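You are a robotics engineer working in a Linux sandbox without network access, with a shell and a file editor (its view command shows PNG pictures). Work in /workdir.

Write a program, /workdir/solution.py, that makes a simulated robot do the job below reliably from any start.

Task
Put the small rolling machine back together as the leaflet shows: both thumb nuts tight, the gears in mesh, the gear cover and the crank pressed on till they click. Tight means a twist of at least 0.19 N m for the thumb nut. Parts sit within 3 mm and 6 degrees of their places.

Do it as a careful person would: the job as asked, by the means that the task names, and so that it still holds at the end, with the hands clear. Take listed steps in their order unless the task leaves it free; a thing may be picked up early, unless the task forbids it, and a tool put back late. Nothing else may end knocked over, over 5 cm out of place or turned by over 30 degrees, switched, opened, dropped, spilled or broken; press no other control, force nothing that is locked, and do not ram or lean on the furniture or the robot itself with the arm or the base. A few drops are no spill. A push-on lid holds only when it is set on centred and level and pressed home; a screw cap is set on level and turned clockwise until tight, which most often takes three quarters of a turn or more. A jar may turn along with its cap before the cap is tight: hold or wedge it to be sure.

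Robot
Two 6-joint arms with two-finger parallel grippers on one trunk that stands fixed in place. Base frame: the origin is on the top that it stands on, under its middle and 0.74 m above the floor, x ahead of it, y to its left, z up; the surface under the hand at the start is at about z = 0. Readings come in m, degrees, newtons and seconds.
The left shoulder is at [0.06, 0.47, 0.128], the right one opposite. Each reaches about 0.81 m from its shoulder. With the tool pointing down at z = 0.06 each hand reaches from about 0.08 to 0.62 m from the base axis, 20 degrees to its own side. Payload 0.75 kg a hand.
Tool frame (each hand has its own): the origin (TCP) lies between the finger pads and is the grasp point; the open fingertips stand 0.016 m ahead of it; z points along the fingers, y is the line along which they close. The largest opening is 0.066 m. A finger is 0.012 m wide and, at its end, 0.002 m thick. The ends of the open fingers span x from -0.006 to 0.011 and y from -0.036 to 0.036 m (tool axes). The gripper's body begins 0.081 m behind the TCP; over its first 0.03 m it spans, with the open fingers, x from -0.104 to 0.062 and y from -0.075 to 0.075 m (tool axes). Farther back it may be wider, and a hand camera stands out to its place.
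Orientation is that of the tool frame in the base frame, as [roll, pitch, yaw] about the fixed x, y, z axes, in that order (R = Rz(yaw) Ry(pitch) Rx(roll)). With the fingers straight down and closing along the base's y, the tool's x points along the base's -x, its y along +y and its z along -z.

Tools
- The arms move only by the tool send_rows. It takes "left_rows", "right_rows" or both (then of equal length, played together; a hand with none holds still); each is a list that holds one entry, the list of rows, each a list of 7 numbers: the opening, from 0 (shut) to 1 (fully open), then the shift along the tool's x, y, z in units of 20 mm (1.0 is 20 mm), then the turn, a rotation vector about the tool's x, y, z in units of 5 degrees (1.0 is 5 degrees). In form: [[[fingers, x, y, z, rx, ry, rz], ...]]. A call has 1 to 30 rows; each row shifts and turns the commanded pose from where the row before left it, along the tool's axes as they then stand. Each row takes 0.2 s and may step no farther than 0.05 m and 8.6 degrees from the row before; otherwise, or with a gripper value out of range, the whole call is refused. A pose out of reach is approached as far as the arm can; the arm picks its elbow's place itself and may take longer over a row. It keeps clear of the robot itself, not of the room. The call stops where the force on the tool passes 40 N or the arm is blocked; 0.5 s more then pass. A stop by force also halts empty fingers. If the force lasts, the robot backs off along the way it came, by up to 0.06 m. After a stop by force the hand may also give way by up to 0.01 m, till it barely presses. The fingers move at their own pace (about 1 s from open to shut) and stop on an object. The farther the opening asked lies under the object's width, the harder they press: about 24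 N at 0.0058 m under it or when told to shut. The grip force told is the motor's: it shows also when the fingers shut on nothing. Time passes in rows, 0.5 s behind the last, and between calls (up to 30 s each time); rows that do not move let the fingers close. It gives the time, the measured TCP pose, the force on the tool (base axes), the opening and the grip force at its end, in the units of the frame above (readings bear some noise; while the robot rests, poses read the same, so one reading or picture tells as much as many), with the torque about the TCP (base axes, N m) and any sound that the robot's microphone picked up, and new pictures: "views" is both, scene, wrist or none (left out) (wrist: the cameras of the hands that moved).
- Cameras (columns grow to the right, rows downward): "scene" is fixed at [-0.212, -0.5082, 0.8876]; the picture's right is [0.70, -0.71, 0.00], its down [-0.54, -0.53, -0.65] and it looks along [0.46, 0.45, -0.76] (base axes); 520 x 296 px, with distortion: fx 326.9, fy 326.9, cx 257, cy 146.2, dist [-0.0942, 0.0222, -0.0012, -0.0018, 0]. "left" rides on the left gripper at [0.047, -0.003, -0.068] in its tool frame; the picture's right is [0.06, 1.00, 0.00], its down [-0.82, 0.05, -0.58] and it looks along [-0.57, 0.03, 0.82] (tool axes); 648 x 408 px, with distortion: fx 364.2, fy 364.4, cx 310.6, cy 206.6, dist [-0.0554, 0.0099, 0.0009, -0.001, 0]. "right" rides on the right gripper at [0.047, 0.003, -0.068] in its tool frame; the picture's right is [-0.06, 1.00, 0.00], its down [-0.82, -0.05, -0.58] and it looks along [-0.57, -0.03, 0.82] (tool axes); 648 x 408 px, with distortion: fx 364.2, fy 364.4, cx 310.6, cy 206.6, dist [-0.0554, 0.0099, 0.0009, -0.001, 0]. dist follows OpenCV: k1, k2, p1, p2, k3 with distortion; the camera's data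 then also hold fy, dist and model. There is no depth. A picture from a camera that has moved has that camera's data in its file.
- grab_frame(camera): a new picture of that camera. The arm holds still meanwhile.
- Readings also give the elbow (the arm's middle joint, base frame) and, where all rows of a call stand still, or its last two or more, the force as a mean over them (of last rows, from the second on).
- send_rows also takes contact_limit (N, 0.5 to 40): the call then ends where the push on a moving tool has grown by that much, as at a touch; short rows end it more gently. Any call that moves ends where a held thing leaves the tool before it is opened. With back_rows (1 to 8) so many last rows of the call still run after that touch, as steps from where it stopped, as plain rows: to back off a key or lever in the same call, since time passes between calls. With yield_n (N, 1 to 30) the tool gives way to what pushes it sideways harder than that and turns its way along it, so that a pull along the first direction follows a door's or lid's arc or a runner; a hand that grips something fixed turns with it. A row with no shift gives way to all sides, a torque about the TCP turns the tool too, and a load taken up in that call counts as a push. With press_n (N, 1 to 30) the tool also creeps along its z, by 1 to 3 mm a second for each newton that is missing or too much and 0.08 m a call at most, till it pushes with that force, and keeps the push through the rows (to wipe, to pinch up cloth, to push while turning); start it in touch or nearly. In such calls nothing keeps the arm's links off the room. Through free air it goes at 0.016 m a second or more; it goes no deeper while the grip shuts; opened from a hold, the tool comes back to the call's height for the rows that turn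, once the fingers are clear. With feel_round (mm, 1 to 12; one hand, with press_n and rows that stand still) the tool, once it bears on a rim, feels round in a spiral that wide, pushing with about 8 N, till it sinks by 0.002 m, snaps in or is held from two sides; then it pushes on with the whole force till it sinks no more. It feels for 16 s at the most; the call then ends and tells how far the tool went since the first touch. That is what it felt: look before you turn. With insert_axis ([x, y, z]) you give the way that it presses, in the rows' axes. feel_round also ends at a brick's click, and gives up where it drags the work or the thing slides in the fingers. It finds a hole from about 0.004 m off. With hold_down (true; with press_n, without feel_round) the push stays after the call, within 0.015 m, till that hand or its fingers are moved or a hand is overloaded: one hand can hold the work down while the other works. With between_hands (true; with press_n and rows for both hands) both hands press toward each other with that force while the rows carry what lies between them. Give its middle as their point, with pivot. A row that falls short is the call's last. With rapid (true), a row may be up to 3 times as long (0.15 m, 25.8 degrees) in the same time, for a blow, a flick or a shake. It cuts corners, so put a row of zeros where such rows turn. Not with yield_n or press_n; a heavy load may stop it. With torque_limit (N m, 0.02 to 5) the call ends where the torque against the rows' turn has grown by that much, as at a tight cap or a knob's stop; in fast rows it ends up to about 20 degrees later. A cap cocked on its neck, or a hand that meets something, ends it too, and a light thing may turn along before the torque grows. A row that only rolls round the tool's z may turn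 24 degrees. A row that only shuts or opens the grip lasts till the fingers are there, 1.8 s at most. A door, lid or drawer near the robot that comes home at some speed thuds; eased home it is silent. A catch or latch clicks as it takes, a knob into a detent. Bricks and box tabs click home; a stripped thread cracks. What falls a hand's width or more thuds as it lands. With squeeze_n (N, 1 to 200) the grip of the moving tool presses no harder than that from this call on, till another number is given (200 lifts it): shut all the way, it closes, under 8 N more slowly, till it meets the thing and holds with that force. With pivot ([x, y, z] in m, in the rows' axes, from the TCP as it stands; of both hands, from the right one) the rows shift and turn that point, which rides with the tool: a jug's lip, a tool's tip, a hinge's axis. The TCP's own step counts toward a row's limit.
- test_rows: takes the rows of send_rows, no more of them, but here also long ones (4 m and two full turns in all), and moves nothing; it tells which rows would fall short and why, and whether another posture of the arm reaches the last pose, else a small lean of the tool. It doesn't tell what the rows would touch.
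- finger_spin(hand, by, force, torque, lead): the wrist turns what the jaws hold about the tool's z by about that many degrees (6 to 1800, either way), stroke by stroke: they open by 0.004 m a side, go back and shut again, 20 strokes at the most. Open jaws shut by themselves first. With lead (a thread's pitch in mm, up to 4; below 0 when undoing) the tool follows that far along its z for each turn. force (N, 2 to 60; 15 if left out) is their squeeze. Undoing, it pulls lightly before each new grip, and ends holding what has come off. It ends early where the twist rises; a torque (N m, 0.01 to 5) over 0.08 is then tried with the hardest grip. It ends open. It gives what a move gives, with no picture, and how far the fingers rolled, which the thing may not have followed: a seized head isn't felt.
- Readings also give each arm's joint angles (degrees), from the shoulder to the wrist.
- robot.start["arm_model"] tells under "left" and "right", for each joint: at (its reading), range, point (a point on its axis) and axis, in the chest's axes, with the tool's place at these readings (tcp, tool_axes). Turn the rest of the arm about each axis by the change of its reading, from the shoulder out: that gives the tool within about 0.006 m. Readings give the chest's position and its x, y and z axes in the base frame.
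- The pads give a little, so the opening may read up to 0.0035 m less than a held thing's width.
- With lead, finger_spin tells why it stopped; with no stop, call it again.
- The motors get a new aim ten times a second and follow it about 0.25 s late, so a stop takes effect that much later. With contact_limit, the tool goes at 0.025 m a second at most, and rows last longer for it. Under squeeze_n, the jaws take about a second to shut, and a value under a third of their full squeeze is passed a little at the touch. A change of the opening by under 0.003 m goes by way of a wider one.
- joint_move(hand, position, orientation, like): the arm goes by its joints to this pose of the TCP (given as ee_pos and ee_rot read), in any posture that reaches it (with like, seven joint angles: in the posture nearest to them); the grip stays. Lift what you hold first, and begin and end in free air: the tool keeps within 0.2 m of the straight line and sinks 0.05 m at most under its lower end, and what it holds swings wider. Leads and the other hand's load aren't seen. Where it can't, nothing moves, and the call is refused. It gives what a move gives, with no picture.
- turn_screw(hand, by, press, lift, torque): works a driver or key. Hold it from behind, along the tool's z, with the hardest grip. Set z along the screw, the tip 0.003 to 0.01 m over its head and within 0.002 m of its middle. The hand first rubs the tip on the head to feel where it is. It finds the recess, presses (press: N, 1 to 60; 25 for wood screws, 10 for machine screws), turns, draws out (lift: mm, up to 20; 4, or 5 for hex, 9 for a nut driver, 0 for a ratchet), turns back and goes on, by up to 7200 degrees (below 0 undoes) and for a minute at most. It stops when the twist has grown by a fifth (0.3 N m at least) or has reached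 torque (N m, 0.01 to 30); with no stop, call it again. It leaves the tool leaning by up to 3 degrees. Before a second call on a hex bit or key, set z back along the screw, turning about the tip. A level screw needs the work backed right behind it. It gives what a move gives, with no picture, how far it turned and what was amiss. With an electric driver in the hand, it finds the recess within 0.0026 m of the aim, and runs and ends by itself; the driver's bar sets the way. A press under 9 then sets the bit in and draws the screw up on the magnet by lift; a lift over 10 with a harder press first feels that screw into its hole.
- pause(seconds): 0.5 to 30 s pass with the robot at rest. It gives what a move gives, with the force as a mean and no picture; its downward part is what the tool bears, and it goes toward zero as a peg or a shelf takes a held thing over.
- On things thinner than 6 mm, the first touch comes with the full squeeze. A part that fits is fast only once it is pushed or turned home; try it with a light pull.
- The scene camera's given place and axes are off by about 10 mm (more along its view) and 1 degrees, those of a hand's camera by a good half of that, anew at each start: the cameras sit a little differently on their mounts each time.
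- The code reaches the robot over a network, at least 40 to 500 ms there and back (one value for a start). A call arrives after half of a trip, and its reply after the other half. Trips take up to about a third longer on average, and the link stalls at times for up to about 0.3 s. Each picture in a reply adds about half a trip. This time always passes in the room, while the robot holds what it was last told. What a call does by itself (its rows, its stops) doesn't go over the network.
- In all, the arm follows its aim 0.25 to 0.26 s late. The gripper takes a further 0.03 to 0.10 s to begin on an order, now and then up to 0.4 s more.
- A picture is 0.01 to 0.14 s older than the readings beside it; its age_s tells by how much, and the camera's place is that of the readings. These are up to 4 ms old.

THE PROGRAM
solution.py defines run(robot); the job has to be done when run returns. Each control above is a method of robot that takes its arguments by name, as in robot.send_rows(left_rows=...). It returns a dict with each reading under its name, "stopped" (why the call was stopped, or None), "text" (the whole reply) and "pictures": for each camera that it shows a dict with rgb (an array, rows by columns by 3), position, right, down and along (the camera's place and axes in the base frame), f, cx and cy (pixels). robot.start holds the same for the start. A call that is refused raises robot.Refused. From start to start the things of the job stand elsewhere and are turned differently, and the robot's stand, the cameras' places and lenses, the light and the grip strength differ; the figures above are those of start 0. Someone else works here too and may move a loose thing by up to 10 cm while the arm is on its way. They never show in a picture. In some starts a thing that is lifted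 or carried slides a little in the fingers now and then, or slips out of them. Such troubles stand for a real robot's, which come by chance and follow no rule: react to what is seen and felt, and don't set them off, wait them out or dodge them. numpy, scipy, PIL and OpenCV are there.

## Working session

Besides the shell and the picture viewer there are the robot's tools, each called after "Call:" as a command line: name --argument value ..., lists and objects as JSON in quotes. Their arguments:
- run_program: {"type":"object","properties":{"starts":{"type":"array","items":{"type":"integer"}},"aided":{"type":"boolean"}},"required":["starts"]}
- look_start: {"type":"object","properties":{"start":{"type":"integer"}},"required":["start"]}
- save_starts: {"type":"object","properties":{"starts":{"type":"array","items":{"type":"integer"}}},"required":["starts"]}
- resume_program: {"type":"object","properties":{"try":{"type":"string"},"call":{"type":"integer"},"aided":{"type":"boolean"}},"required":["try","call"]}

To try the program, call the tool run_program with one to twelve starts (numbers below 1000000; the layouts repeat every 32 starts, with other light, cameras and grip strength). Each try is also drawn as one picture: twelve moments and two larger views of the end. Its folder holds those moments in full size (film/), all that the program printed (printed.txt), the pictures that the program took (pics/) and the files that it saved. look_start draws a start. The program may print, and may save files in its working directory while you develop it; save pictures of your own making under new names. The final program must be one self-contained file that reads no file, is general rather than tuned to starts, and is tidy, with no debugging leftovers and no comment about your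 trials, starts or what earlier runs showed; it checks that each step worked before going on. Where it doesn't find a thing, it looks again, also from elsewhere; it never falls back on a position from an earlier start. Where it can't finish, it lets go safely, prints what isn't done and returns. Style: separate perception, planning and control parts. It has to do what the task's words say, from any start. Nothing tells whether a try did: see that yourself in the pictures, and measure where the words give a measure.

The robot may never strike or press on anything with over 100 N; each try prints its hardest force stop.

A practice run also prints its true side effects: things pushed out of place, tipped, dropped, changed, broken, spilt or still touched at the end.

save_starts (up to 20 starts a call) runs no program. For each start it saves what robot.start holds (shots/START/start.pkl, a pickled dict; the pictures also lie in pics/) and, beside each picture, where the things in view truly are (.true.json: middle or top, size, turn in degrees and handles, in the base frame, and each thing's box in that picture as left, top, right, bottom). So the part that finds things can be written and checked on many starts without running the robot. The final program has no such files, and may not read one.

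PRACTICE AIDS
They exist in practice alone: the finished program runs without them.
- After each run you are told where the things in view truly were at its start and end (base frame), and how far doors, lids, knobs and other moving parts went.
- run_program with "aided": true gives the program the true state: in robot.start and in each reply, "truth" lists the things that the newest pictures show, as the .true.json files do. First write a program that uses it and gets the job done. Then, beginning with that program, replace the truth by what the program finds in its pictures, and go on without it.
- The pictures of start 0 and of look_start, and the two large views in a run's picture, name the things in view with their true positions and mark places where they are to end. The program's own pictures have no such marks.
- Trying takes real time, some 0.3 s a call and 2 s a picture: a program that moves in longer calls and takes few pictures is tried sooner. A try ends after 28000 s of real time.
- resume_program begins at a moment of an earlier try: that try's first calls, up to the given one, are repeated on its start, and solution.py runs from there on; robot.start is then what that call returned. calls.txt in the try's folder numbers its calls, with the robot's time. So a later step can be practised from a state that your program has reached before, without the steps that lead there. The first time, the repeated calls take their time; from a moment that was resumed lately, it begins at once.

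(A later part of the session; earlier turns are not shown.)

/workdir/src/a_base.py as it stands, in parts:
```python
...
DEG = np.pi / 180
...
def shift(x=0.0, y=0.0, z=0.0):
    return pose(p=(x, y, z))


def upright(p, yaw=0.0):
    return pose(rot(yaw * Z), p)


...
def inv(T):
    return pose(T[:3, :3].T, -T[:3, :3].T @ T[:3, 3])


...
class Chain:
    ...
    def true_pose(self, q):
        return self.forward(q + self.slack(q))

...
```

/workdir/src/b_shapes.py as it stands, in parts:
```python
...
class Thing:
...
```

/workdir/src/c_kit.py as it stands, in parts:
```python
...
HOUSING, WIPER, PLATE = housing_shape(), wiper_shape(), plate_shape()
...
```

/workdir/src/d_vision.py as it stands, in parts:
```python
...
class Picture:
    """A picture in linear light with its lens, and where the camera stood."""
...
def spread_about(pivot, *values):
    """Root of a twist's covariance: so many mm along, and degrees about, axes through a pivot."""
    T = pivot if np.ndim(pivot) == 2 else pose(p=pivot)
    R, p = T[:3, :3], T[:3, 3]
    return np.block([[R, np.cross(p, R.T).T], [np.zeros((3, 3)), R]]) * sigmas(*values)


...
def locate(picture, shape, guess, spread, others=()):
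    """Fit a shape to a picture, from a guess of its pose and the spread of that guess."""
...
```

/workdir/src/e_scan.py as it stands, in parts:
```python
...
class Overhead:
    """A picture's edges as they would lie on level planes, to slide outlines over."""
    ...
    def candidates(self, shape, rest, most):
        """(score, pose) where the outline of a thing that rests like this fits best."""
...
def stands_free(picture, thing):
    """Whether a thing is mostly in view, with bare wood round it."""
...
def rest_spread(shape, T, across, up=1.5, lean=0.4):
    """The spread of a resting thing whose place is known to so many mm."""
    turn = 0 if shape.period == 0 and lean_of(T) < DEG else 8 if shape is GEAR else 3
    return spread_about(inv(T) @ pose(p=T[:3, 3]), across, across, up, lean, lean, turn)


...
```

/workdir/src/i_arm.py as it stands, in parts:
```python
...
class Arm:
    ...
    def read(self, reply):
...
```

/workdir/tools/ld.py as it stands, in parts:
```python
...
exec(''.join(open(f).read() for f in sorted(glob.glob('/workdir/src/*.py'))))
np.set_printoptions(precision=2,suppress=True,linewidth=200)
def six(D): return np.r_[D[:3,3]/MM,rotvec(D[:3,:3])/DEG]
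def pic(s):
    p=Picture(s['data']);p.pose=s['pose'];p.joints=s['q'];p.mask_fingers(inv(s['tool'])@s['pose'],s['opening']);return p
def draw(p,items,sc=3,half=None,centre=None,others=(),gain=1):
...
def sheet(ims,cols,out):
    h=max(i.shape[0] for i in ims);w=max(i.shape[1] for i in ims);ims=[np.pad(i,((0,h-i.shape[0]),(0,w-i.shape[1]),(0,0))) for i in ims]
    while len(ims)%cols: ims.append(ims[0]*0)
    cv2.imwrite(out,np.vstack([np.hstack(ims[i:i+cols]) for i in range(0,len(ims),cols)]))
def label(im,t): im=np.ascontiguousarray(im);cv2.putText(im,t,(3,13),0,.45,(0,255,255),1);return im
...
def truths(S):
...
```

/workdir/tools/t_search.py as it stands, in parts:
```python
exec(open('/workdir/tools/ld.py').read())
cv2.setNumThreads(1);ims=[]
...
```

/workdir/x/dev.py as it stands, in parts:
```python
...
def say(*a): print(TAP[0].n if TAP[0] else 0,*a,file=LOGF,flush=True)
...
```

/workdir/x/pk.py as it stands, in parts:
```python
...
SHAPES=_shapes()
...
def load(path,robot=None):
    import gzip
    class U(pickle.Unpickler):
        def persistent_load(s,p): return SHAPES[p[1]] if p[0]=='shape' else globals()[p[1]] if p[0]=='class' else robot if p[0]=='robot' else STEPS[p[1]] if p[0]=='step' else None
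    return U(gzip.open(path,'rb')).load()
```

```bash
cd /workdir && python - <<'E'
s=open('tools/ld.py').read()
s=s.replace("np.set_printoptions","exec(open('/workdir/x/pk.py').read())\ndef say(*a): pass\ndef true_pose(t): return upright([*t['centre'][:2],t['foot_top_z'][0]],t['yaw']*DEG)@shift(-.0327*(t['name']=='crank'))\nnp.set_printoptions",1)
s=s.replace("    p=Picture(s['data']);","    p=Picture(s['data']|(dict(rgb=cv2.imdecode(s['jpg'],1)) if 'jpg' in s else {}));")
open('tools/ld.py','w').write(s)
E
cat > tools/fits.py <<'E'
# fits.py run cols scale half idx...   (idx: n or a-b)
exec(open('/workdir/tools/ld.py').read())
S=pickle.load(open(glob.glob('/workdir/runs/'+sys.argv[1])[0]+'/shots.pkl','rb'));ims=[]
idx=[i for a in sys.argv[5:] for i in (range(int(a.split('-')[0]),int(a.split('-')[1])+1) if '-' in a else [int(a)]) if i<len(S)]
for i in idx:
    s=S[i];p=pic(s);half=int(sys.argv[4]);sc=float(sys.argv[3])
    im=draw(p,[(SHAPES[n],T,[Thing(SHAPES[a],b) for a,b in o]) for n,g,T,sp,o in s["fits"]],sc,half or None,gain=1.2)
    ims.append(label(im,f"{i} n{s['n']} {s['tag']}"))
sheet(ims,int(sys.argv[2]),'/workdir/v/a.png')
E
python tools/fits.py 032_start3 4 .7 0 6-13; python - <<'E'
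exec(open('/workdir/tools/ld.py').read())
S=pickle.load(open('runs/032_start3/shots.pkl','rb'));H=truths(S)['end housing'][0]
for i in range(6,14):
    p=pic(S[i]);o=Overhead(p);c=o.candidates(HOUSING,np.eye(4),2);sc,T=c[0]
    print(i,round(sc,2),six(inv(H)@T),stands_free(p,Thing(HOUSING,T)),[round(locate(p,HOUSING,T@upright([0,0,0],a),sp).support,2) for a in(0,np.pi) for sp in (rest_spread(HOUSING,T,3,8,2),spread_about([0,0,.026],3,3,8,3.5,3.5,3))])
E
```

```text
6 0.4 [ 35.84 -30.13   0.     0.     0.    -2.42] True [0.38, 0.37, 0.34, 0.31]
7 0.42 [285.64 209.34   0.     0.     0.   117.58] False [0.65, 0.62, 0.54, 0.57]
8 0.42 [346.48 123.01   0.     0.     0.   -65.58] False [0.43, 0.36, 0.4, 0.35]
9 0.59 [-15.47 -24.76   0.     0.     0.     0.74] False [0.84, 0.84, 0.63, 0.64]
10 0.41 [379.36  67.28   0.     0.     0.   -68.74] False [0.43, 0.4, 0.36, 0.34]
11 0.45 [425.86 -62.36   0.     0.     0.   111.26] False [0.46, 0.4, 0.4, 0.4]
12 0.44 [  24.33  -22.87    0.     -0.     -0.   -179.26] True [0.45, 0.46, 0.44, 0.57]
13 0.46 [ 346.6  -145.12    0.      0.      0.    -71.89] True [0.47, 0.54, 0.45, 0.53]
```

View /workdir/v/a.png

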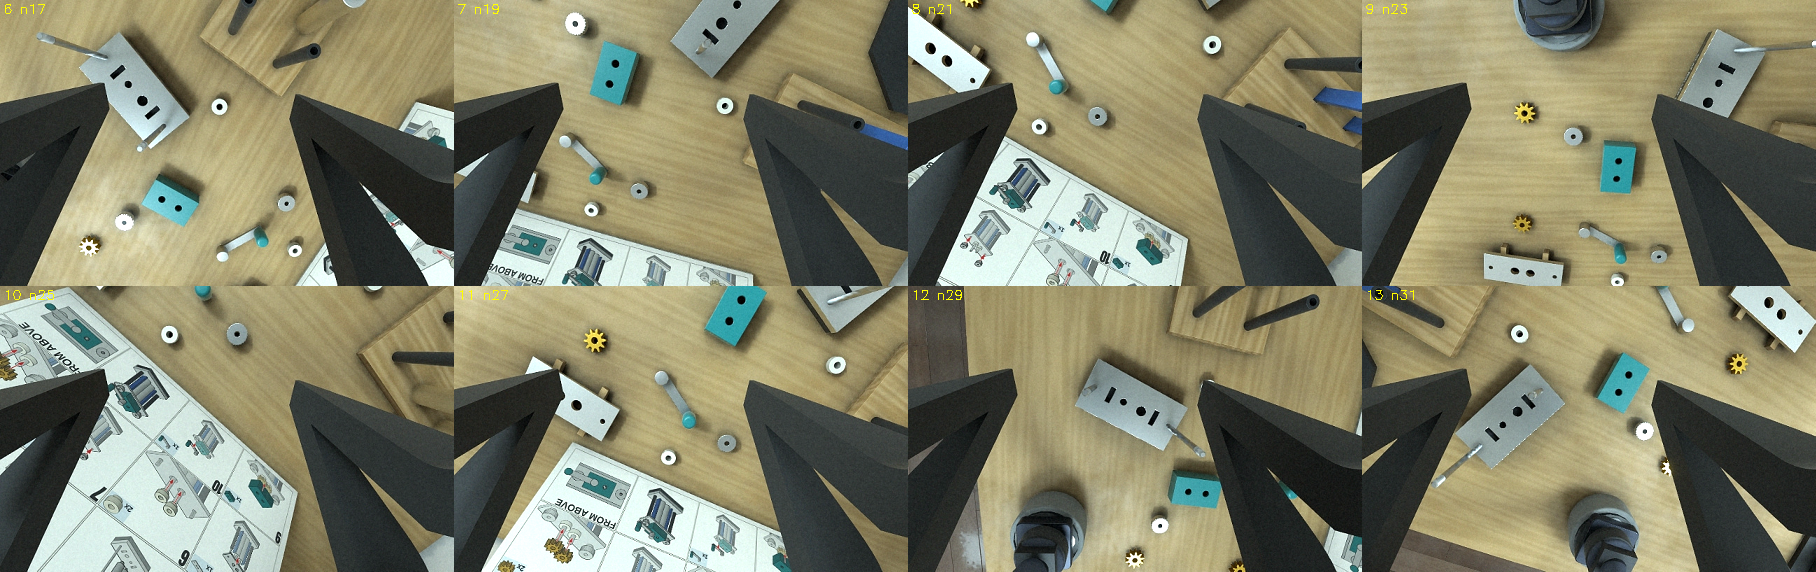

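```bash
cd /workdir && wc -l src/* x/* tools/* && ls runs | tail -5
```

```text
   192 src/a_base.py
   188 src/b_shapes.py
   134 src/c_kit.py
   285 src/d_vision.py
   235 src/e_scan.py
    27 src/f_bench.py
   193 src/g_plan.py
    66 src/h_grasp.py
   137 src/i_arm.py
   217 src/j_crew.py
    39 x/dev.py
    22 x/e1.py
    14 x/e2.py
    21 x/e3.py
    20 x/e4.py
    23 x/e5.py
    11 x/e6.py
    24 x/e7.py
    18 x/e8.py
     9 x/e9.py
   107 x/lab.py
    25 x/pk.py
     6 tools/build.py
    45 tools/core.py
    10 tools/crops.py
    29 tools/d1.py
    27 tools/feas.py
    60 tools/fingers.py
     9 tools/fits.py
    74 tools/hous.py
    35 tools/kin.py
    14 tools/lay.py
    22 tools/layplot.py
    53 tools/ld.py
    11 tools/mont.py
    11 tools/plot.py
     4 tools/sl.py
    17 tools/t_cal.py
    17 tools/t_crank.py
    19 tools/t_free.py
    36 tools/t_scan.py
    22 tools/t_search.py
    43 tools/xlib.py
  2571 total
031_start3
031_start31
031_start9
032_start19
032_start3
```

```bash
cd /workdir && cat src/a_base.py src/b_shapes.py src/c_kit.py
```

```text
"""Put the small rolling machine together.

The file has four parts: geometry and the models of robot and kit, perception,
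planning, and control with the steps of the leaflet.  Lengths are in metres,
angles in radians, and poses are 4 x 4 matrices.
"""
import copy
import itertools
from dataclasses import dataclass
from functools import cached_property, lru_cache

import cv2
import numpy as np
from scipy.spatial import cKDTree
from scipy.spatial.transform import Rotation

MM = 1e-3
DEG = np.pi / 180
X, Y, Z = np.eye(3)


class Trouble(Exception):
    """A step did not work out."""


# ---------------------------------------------------------------------------
# Geometry
# ---------------------------------------------------------------------------

def rot(vector):
    return cv2.Rodrigues(np.asarray(vector, float))[0]


def rotvec(R):
    return Rotation.from_matrix(R).as_rotvec()


def pose(R=np.eye(3), p=(0, 0, 0)):
    T = np.eye(4)
    T[:3, :3] = R
    T[:3, 3] = p
    return T


def shift(x=0.0, y=0.0, z=0.0):
    return pose(p=(x, y, z))


def upright(p, yaw=0.0):
    return pose(rot(yaw * Z), p)


def twist(x):
    return pose(rot(x[3:6]), x[:3])


def untwist(T):
    return np.r_[T[:3, 3], rotvec(T[:3, :3])]


def inv(T):
    return pose(T[:3, :3].T, -T[:3, :3].T @ T[:3, 3])


def apply(T, points):
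    return np.asarray(points) @ T[:3, :3].T + T[:3, 3]


def norm(v):
    return np.linalg.norm(v, axis=-1)


def unit(v):
    return v / (norm(v)[..., None] + 1e-12)


def wrap(angle, period=2 * np.pi):
    return (angle + period / 2) % period - period / 2


def yaw_of(T):
    return np.arctan2(T[1, 0] - T[0, 1], T[0, 0] + T[1, 1])


def lean_of(T):
    return np.arccos(np.clip(T[2, 2], -1, 1))


def yaw_to(v):
    return np.arctan2(v[1], v[0])


def blend(A, B, t):
    """The pose a fraction t of the way from A to B."""
    R = A[:3, :3] @ rot(t * rotvec(A[:3, :3].T @ B[:3, :3]))
    return pose(R, A[:3, 3] + t * (B[:3, 3] - A[:3, 3]))


def level_fit(model, seen):
    """The pose on the table that best carries points in x and y onto others."""
    a, b = (points @ [1, 1j] for points in (model, seen))
    turn = np.angle(np.vdot(a - a.mean(), b - b.mean()))
    origin = b.mean() - np.exp(1j * turn) * a.mean()
    return upright((origin.real, origin.imag, 0), turn)


def sigmas(*values):
    """Three lengths in mm and three angles in degrees, as a twist."""
    return np.array(values, float) * np.repeat([MM, DEG], 3)


# ---------------------------------------------------------------------------
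# The arm's kinematics
# ---------------------------------------------------------------------------

class Chain:
    """One arm: the pose that its joints read, and the pose that it truly has."""

    ELBOW = np.array([0.0594, 0.0, 0.3])
    FOREARM = 0.3
    HAND = 0.1995
    LOW = np.array([-150, -70, 24, -120, 12, -168]) * DEG
    HIGH = np.array([150, 66, 168, 120, 121, 168]) * DEG

    def __init__(self, side, shoulder):
        self.sign = 1 if side == "left" else -1
        self.shoulder = np.array(shoulder, float)
        self.offsets = np.zeros(6)
        self.sag = np.zeros(3)

    def links(self, q):
        """The tool's pose, and the axis of each joint with a point on it."""
        s = self.sign
        waist = rot(-s * q[0] * Z)
        upper = waist @ rot(q[1] * Y)
        fore = upper @ rot(q[2] * Y)
        roll = fore @ rot(-s * q[3] * Z)
        hand = roll @ rot(q[4] * Y) @ rot(-s * q[5] * Z)
        elbow = self.shoulder + upper @ self.ELBOW
        wrist = elbow + self.FOREARM * fore[:, 2]
        axes = np.array([-s * Z, waist[:, 1], waist[:, 1], -s * fore[:, 2], roll[:, 1], -s * hand[:, 2]])
        points = np.array([self.shoulder, self.shoulder, elbow, wrist, wrist, wrist])
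        return pose(hand, wrist + self.HAND * hand[:, 2]), axes, points

    def forward(self, q):
        return self.links(q)[0]

    def inverse(self, T):
        """Joints for a pose, elbow up and wrist bent down; None beyond the arm's length."""
        s = self.sign
        w = T[:3, 3] - self.HAND * T[:3, 2] - self.shoulder
        upper, far = norm(self.ELBOW), norm(w)
        if not 0.05 < far < upper + self.FOREARM:
            return None
        knee = np.arctan2(self.ELBOW[0], self.ELBOW[2])
        inner = np.arccos((upper ** 2 + far ** 2 - self.FOREARM ** 2) / (2 * upper * far))
        bend = np.arccos((far ** 2 - upper ** 2 - self.FOREARM ** 2) / (2 * upper * self.FOREARM))
        heading = np.arctan2(w[1], w[0])
        lift = np.arctan2(norm(w[:2]), w[2]) - inner - knee
        M = (rot(heading * Z) @ rot((lift + bend + knee) * Y)).T @ T[:3, :3]
        return np.array([-s * heading, lift, bend + knee, -s * np.arctan2(M[1, 2], M[0, 2]),
                         np.arccos(np.clip(M[2, 2], -1, 1)), -s * np.arctan2(M[2, 1], -M[2, 0])])

    def jacobian(self, q, point=None):
        T, axes, points = self.links(q)
        point = T[:3, 3] if point is None else point
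        return np.vstack([np.cross(axes, point - points).T, axes.T])

    @staticmethod
    def levers(q):
        """How far out the upper arm, the forearm and the hand point."""
        upper, fore = np.sin(q[1] + 0.2), np.sin(q[1] + q[2])
        return upper, fore, fore * np.cos(q[4]) + np.cos(q[1] + q[2]) * np.sin(q[4]) * np.cos(q[3])

    def slack(self, q, offsets=None, sag=None):
        """How far each joint truly stands from its reading."""
        slack = np.array(self.offsets if offsets is None else offsets)
        sag = self.sag if sag is None else sag
        upper, fore, hand = self.levers(q)
        slack[[1, 2, 4]] += sag * [upper + 0.6 * fore, fore - 1, hand]
        return slack

    def true_pose(self, q):
        return self.forward(q + self.slack(q))

    def joints_for(self, T):
        """The readings at which the tool truly has this pose; None if out of reach."""
        true = self.inverse(T)
        if true is None:
            return None
        q = true - self.slack(true - self.offsets)
        return q if np.all(q > self.LOW) and np.all(q < self.HIGH) else None


# ---------------------------------------------------------------------------
# Shapes: what a thing looks like, and the room that it takes
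# ---------------------------------------------------------------------------

class Shape:
    """Edges for the camera and solids for hiding and collisions; built in mm.

    An edge's sign is 1 where it is darker on its inner side, -1 where it is
    brighter there, and 0 where that depends on the background.  Turns about z
    by the period change nothing; a round thing has the period 0.
    """

    def __init__(self, name, pitch=1.5, period=2 * np.pi):
        self.name, self.pitch, self.period = name, pitch, period
        self.points, self.tangents, self.signs = np.zeros((0, 3)), np.zeros((0, 3)), np.zeros(0)
        self.flanks, self.cylinders, self.boxes = [], [], []

    def _add(self, points, tangents, sign):
        self.points = np.vstack([self.points, points * MM])
        self.tangents = np.vstack([self.tangents, tangents])
        self.signs = np.r_[self.signs, np.broadcast_to(sign, len(points))]
        return self

    def line(self, a, b, sign=0, pitch=None):
        a, b = np.array(a, float), np.array(b, float)
        n = max(1, int(norm(b - a) / (pitch or self.pitch)) - 1)
        t = np.arange(1, n + 1)[:, None] / (n + 1)
        return self._add(a + t * (b - a), np.tile(unit(b - a), (n, 1)), sign)

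    def frame(self, hx, hy, z, x=0, sign=0, pitch=None):
        corners = [(x - hx, -hy, z), (x + hx, -hy, z), (x + hx, hy, z), (x - hx, hy, z)]
        for a, b in zip(corners, corners[1:] + corners[:1]):
            self.line(a, b, sign, pitch)
        return self

    def ring(self, r, z, x=0, sign=0):
        a = np.linspace(0, 2 * np.pi, max(16, int(2 * np.pi * r / self.pitch)), endpoint=False)
        c, s = np.cos(a), np.sin(a)
        return self._add(np.c_[x + r * c, r * s, z + 0 * a], np.c_[-s, c, 0 * a], sign)

    def flank(self, r, z0, z1, x=0, pitch=None):
        """The two lines along which a cylinder stands out from its background."""
        n = max(2, int((z1 - z0) / (pitch or self.pitch)))
        self.flanks.append((x * MM, r * MM, (z0 + (np.arange(n) + 0.5) * (z1 - z0) / n) * MM))
        return self

    def cylinder(self, r, z0, z1, x=0):
        self.cylinders.append(np.array([x, r, z0, z1]) * MM)
        return self

    def box(self, hx, hy, z0, z1, x=0, y=0):
        self.boxes.append(np.array([[x - hx, y - hy, z0], [x + hx, y + hy, z1]]) * MM)
        return self

    def join(self, other, x, z, edges=True):
        """Take in another shape that stands at x and z."""
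        offset = np.array([x, 0, z]) * MM
        self.cylinders += [c + offset[[0, 1, 2, 2]] for c in other.cylinders]
        self.boxes += [b + offset for b in other.boxes]
        if edges:
            self.flanks += [(fx + offset[0], r, heights + offset[2]) for fx, r, heights in other.flanks]
            self._add((other.points + offset) / MM, other.tangents, other.signs)
        return self

    def edges(self, eye):
        """Points, tangents and signs of the edges as seen from a place in the shape's frame."""
        points, tangents, signs = [self.points], [self.tangents], [self.signs]
        for x, r, heights in self.flanks:
            to_eye = eye[:2] - [x, 0]
            if norm(to_eye) < 1.3 * r:
                continue
            for side in (-1, 1):
                a = np.arctan2(to_eye[1], to_eye[0]) + side * np.arccos(r / norm(to_eye))
                points.append(np.c_[x + r * np.cos(a) + 0 * heights, r * np.sin(a) + 0 * heights, heights])
                tangents.append(np.tile(Z, (len(heights), 1)))
                signs.append(0 * heights)
        return np.vstack(points), np.vstack(tangents), np.concatenate(signs)

    def hides(self, points, eye, grow):
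        """Which points the solids, grown by so much, hide from the eye."""
        ray = eye - points
        ray[np.abs(ray) < 1e-9] = 1e-9
        hidden = np.zeros(len(points), bool)
        for low, high in self.boxes:
            t0, t1 = (low - grow - points) / ray, (high + grow - points) / ray
            enter, leave = np.minimum(t0, t1).max(1), np.maximum(t0, t1).min(1)
            hidden |= np.maximum(enter, 0) < np.minimum(leave, 1)
        for x, r, z0, z1 in self.cylinders:
            p, d = points[:, :2] - [x, 0], ray[:, :2]
            dd = (d * d).sum(1)
            middle = -(p * d).sum(1) / dd
            half = np.sqrt(np.maximum(middle ** 2 - ((p * p).sum(1) - (r + grow) ** 2) / dd, 0))
            t0, t1 = (z0 - grow - points[:, 2]) / ray[:, 2], (z1 + grow - points[:, 2]) / ray[:, 2]
            enter = np.maximum(middle - half, np.minimum(t0, t1))
            leave = np.minimum(middle + half, np.maximum(t0, t1))
            hidden |= np.maximum(enter, 0) < np.minimum(leave, 1)
        return hidden

    def distance(self, points):
        """How far points are from the solids; below 0 inside."""
        gaps = []
        if self.boxes:
            low, high = np.array(self.boxes).transpose(1, 0, 2)[:, :, None]
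            gaps.append(np.maximum(low - points, points - high))
        for x, r, z0, z1 in self.cylinders:
            side = np.hypot(points[:, 0] - x, points[:, 1]) - r
            gaps.append(np.c_[side, np.minimum(side, 0), np.maximum(z0 - points[:, 2], points[:, 2] - z1)][None])
        gaps = np.concatenate(gaps)
        outside = np.maximum(gaps, 0)
        return (np.sqrt(np.einsum("snk,snk->sn", outside, outside)) + np.minimum(gaps.max(2), 0)).min(0)

    @cached_property
    def solid_corners(self):
        a = np.arange(24) * np.pi / 6
        drums = [np.c_[x + r * np.cos(a), r * np.sin(a), np.repeat(ends, 12)] for x, r, *ends in self.cylinders]
        return drums + [np.array(list(itertools.product(*box.T))) for box in self.boxes]

    @cached_property
    def corners(self):
        return np.vstack(self.solid_corners)

    @cached_property
    def bounds(self):
        return np.array([self.corners.min(0), self.corners.max(0)])

    @cached_property
    def skin(self):
        """Points all over the solids."""
        def steps(a, b, pitch):
            return np.linspace(a, b, int((b - a) / pitch) + 2)
        points = []
        for low, high in self.boxes:
            pitch = max(6 * MM, norm(high - low) / 18)
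            grid = np.array(list(itertools.product(*(steps(a, b, pitch) for a, b in zip(low, high)))))
            points.append(grid[np.any(np.isclose(grid, low) | np.isclose(grid, high), 1)])
        for x, r, z0, z1 in self.cylinders:
            pitch = max(6 * MM, r / 2)
            a, z = (v.ravel() for v in np.meshgrid(steps(0, 2 * np.pi, pitch / r)[1:], steps(z0, z1, pitch)))
            points += [np.c_[x + r * np.cos(a), r * np.sin(a), z], [[x, 0, z1]]]
        return np.vstack(points)


@dataclass(eq=False)
class Thing:
    shape: Shape
    pose: np.ndarray

    @property
    def middle(self):
        return apply(self.pose, self.shape.bounds.mean(0))

    @property
    def skin(self):
        return apply(self.pose, self.shape.skin)

    def distance(self, points):
        return self.shape.distance(apply(inv(self.pose), np.atleast_2d(points)))

    def hides(self, points, eye):
        return self.shape.hides(apply(inv(self.pose), points), apply(inv(self.pose), eye), 0.6 * MM)


@lru_cache(None)
def hand_shape(gap):
    """The room that a hand takes with its fingers so many mm apart, in the tool's frame."""
    shape = Shape("hand")
    slices = [(16, 12, -2, 9.5, 3.5), (12, 7, -4, 10.5, 5.5), (7, 0, -7, 12, 8.7), (0, -8, -10, 13.5, 12),
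              (-8, -16, -13, 15, 15), (-16, -23, -15, 17, 19), (-23, -36, -21, 30, 32), (-36, -81, -35, 40, 45)]
    for front, back, x0, x1, thick in slices:
        inner = max(0.0, (16 - front) * 0.1)
        for side in (-1, 1):
            shape.box((x1 - x0) / 2, (thick - inner) / 2, back, front, (x0 + x1) / 2, side * (gap + thick + inner) / 2)
    shape.box(26, 25, -100, -57, 53).box(86, 78, -114, -78, -21).box(88, 48, -165, -114, -22)
    return shape


def finger_shape(opening):
    """The outlines that the fingers show to their own camera, in the tool's frame."""
    shape = Shape("fingers", 1.2)
    for side in (1, -1):
        def at(x, y, z):
            return x, side * (y + opening / MM / 2), z
        shape.line(at(-1.2, 0, 16), at(6.5, 0, 16), -side, 1.0)
        shape.line(at(-1.2, 0, 16), at(-25.5, 6.7, -50.3), side, 2.2)
        shape.line(at(8.92, 2.13, 15), at(12.0, 8.87, -0.4), -side, 1.0)
    return shape


# The kit, in mm.  Each part has its origin in its lowest face and z up; the
# machine's frame is that of the housing, with x toward the long roller.
DECK, ROD_TOP, PLATE_SEAT = 26, 156, 136
ROD_X, SLOT_X, ROLLER_X = 54, 32, 13
STUB, BARREL_TOP = 11, 120.5
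TOOTH = 36 * DEG


def housing_shape():
    shape = Shape("end housing", 2.0).frame(66, 33, DECK, pitch=4).box(66, 33, 0, DECK)
    shape.ring(6.45, DECK, ROLLER_X, 1).ring(4.4, DECK, -ROLLER_X, 1)
    for side in (-1, 1):
        shape.frame(3.4, 10.45, DECK, side * SLOT_X, 1, 3).cylinder(3, DECK, ROD_TOP, side * ROD_X)
        shape.flank(2.95, DECK + 8, 138, side * ROD_X, 5).ring(2.5, ROD_TOP, side * ROD_X)
    return shape


def roller_shape(name, length):
    shape = Shape(name, period=0).cylinder(4, 0, length - 1.5).cylinder(12.5, STUB + 0.5, BARREL_TOP - 0.5)
    shape.ring(12.05, BARREL_TOP).ring(12.5, STUB + 0.5).flank(12.5, STUB + 3, BARREL_TOP - 2, pitch=4)
    return shape.ring(2.5, length).flank(4, BARREL_TOP + 2, length - 2, pitch=2)


def wiper_shape():
    shape = Shape("blue wiper", period=np.pi).box(2.55, 10.05, 0, 120).frame(2.55, 10.05, 120).frame(2.55, 10.05, 0)
    for x, y in itertools.product((-2.55, 2.55), (-10.05, 10.05)):
        shape.line((x, y, 0), (x, y, 120), pitch=4)
    return shape


def plate_shape():
    shape = Shape("side plate", period=np.pi).box(66, 27, 0, 6).frame(66, 27, 6, pitch=3.5)
    for side in (-1, 1):
        shape.ring(7.4, 6, side * ROLLER_X).ring(3.6, 6, side * ROD_X)
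    return shape


def gear_shape():
    shape = Shape("brass gear", 1.1, TOOTH).ring(4.4, 10, sign=1).cylinder(14.5, 0, 10)
    for k, side in itertools.product(range(10), (-1, 1)):
        a, b, c = np.array([[9.7, side * 1.7, 10], [12.5, side * 1.62, 10], [15, side * 0.8, 10]]) @ rot(-k * TOOTH * Z)
        shape.line(a, b, pitch=0.9).line(b, c, pitch=0.8)
    return shape


def cover_shape():
    shape = Shape("gear cover", 1.3, np.pi).box(34, 21, 0, 26).frame(34, 21, 26, pitch=2.5)
    return shape.ring(4.8, 26, ROLLER_X, 1).ring(4.8, 26, -ROLLER_X, 1)


def crank_shape():
    shape = Shape("crank", 1.3).cylinder(8.4, 0, 18).ring(8.6, 18).flank(8.35, 2, 16)
    shape.cylinder(8.7, 4, 35, 65).ring(8.7, 34.3, 65).flank(8.85, 12, 32, 65, 2).box(32, 6.5, 0, 4, 40)
    return shape.line((9, 6.55, 4), (56, 6.55, 4), pitch=2).line((9, -6.55, 4), (56, -6.55, 4), pitch=2)


HOUSING, WIPER, PLATE = housing_shape(), wiper_shape(), plate_shape()
GEAR, COVER, CRANK = gear_shape(), cover_shape(), crank_shape()
LONG_ROLLER, SHORT_ROLLER = roller_shape("long roller", 168), roller_shape("short roller", 152)
TUBE = Shape("spacer tube", 1.2, 0).cylinder(6.4, 0, 110).ring(6.45, 110).ring(3.64, 110, sign=1).ring(6.5, 0)
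TUBE.flank(6.5, 2, 108, pitch=4)
BUSH = Shape("nylon bush", 1.3, 0).cylinder(10.4, 6.2, 14).cylinder(7, 0, 6.2).ring(10.43, 14).ring(10.43, 6.25)
BUSH.ring(4.35, 14, sign=1)
NUT = Shape("thumb nut", 1.3, 0).cylinder(12.6, 7.4, 16.6).cylinder(7, 0, 7.4).ring(12.44, 17).ring(12.74, 7.4)
NUT.ring(3.54, 17, sign=1)

# The tall parts wait in a rack, the others on the table or on a low rest.
RACKED = [(LONG_ROLLER, (-60, 35, 9)), (SHORT_ROLLER, (0, 35, 9)), (TUBE, (60, 35, 20)),
          (WIPER, (-60, -35, 6)), (WIPER, (0, -35, 6)), (TUBE, (60, -35, 20))]
LOOSE = {HOUSING: 1, PLATE: 1, COVER: 1, CRANK: 1, GEAR: 2, BUSH: 2, NUT: 2}
PLATE_REST = 12 * MM
REST = Shape("rest").box(6, 40, 0, 11, 34).box(6, 40, 0, 11, -34)
RACK = Shape("rack").box(90, 65, 0, 20).box(3, 3, 20, 40, 60, 35).box(3, 3, 20, 40, 60, -35)
MAST = Shape("mast").cylinder(48, 0, 110).cylinder(40, 110, 450, -25)
FOOT = Shape("foot of an arm").cylinder(105, 0, 22).cylinder(65, 22, 55)
ARM_LINK = Shape("link of an arm").cylinder(55, -30, 330)
ARM_HAND = Shape("other hand").box(105, 90, -215, -60, -15).box(45, 75, -60, 25)
LEAFLET_HEIGHT, LEAFLET_LEAN = 0.265, 0.44


@dataclass(frozen=True)
class Handling:
    """How a part is gripped and set in; lengths in mm."""
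    width: float             # between the fingers
    tips: float              # height of the fingertips on the part
    turns: tuple = ()        # the tool's yaws on the part; any if none is given
    period: float = 0        # turns of the part by this change nothing; 0 for a round one
    lift: float = 30         # straight up from where it waits


HALF_TURN = (0, np.pi)
HANDLING = {
    LONG_ROLLER: Handling(25, 97), SHORT_ROLLER: Handling(25, 97),
    WIPER: Handling(20, 96, HALF_TURN, np.pi), TUBE: Handling(12, 86, lift=36),
    PLATE: Handling(54, -5, HALF_TURN, np.pi), BUSH: Handling(20, 7.7), NUT: Handling(24, 7.5),
    GEAR: Handling(28.5, 2.3, tuple(np.arange(10) * TOOTH), TOOTH),
    COVER: Handling(42, 9, HALF_TURN, np.pi), CRANK: Handling(16.8, 4, HALF_TURN, 2 * np.pi),
}


@dataclass(frozen=True)
class Step:
    """Where a part goes in the machine; lengths in mm."""
    shape: Shape
    x: float
    seat: float              # height of its foot in the end
    mouth: float             # height of its foot where it first has to find its way in
    start: float             # height of its foot from which it comes straight down


STEPS = [
    Step(LONG_ROLLER, ROLLER_X, DECK - STUB, DECK, DECK), Step(SHORT_ROLLER, -ROLLER_X, DECK - STUB, DECK, DECK),
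    Step(WIPER, SLOT_X, 14, DECK, DECK), Step(WIPER, -SLOT_X, 14, DECK, DECK),
    Step(TUBE, ROD_X, DECK, ROD_TOP, ROD_TOP), Step(TUBE, -ROD_X, DECK, ROD_TOP, ROD_TOP),
    Step(PLATE, 0, PLATE_SEAT, ROD_TOP, 183),
    Step(BUSH, ROLLER_X, PLATE_SEAT, 183, 183), Step(BUSH, -ROLLER_X, PLATE_SEAT, 167, 167),
    Step(NUT, ROD_X, 142, ROD_TOP, ROD_TOP), Step(NUT, -ROD_X, 142, ROD_TOP, ROD_TOP),
    Step(GEAR, ROLLER_X, 150, 183, 183), Step(GEAR, -ROLLER_X, 150, 167, 167),
    Step(COVER, 0, 142, 160, 183), Step(CRANK, ROLLER_X, 170, 183, 183),
]


@lru_cache(None)
def machine_shape(done):
    """The machine after so many steps."""
    shape = Shape("machine").join(HOUSING, 0, 0, done < 7)
    for step in STEPS[:done]:
        shape.join(step.shape, step.x, step.seat, done >= 7 and step.shape not in (GEAR, WIPER, TUBE))
    if done >= 7:
        for side in (-1, 1):
            shape.ring(2.5, ROD_TOP, side * ROD_X).flank(2.9, 143, ROD_TOP - 1, side * ROD_X, 2)
    return shape
```

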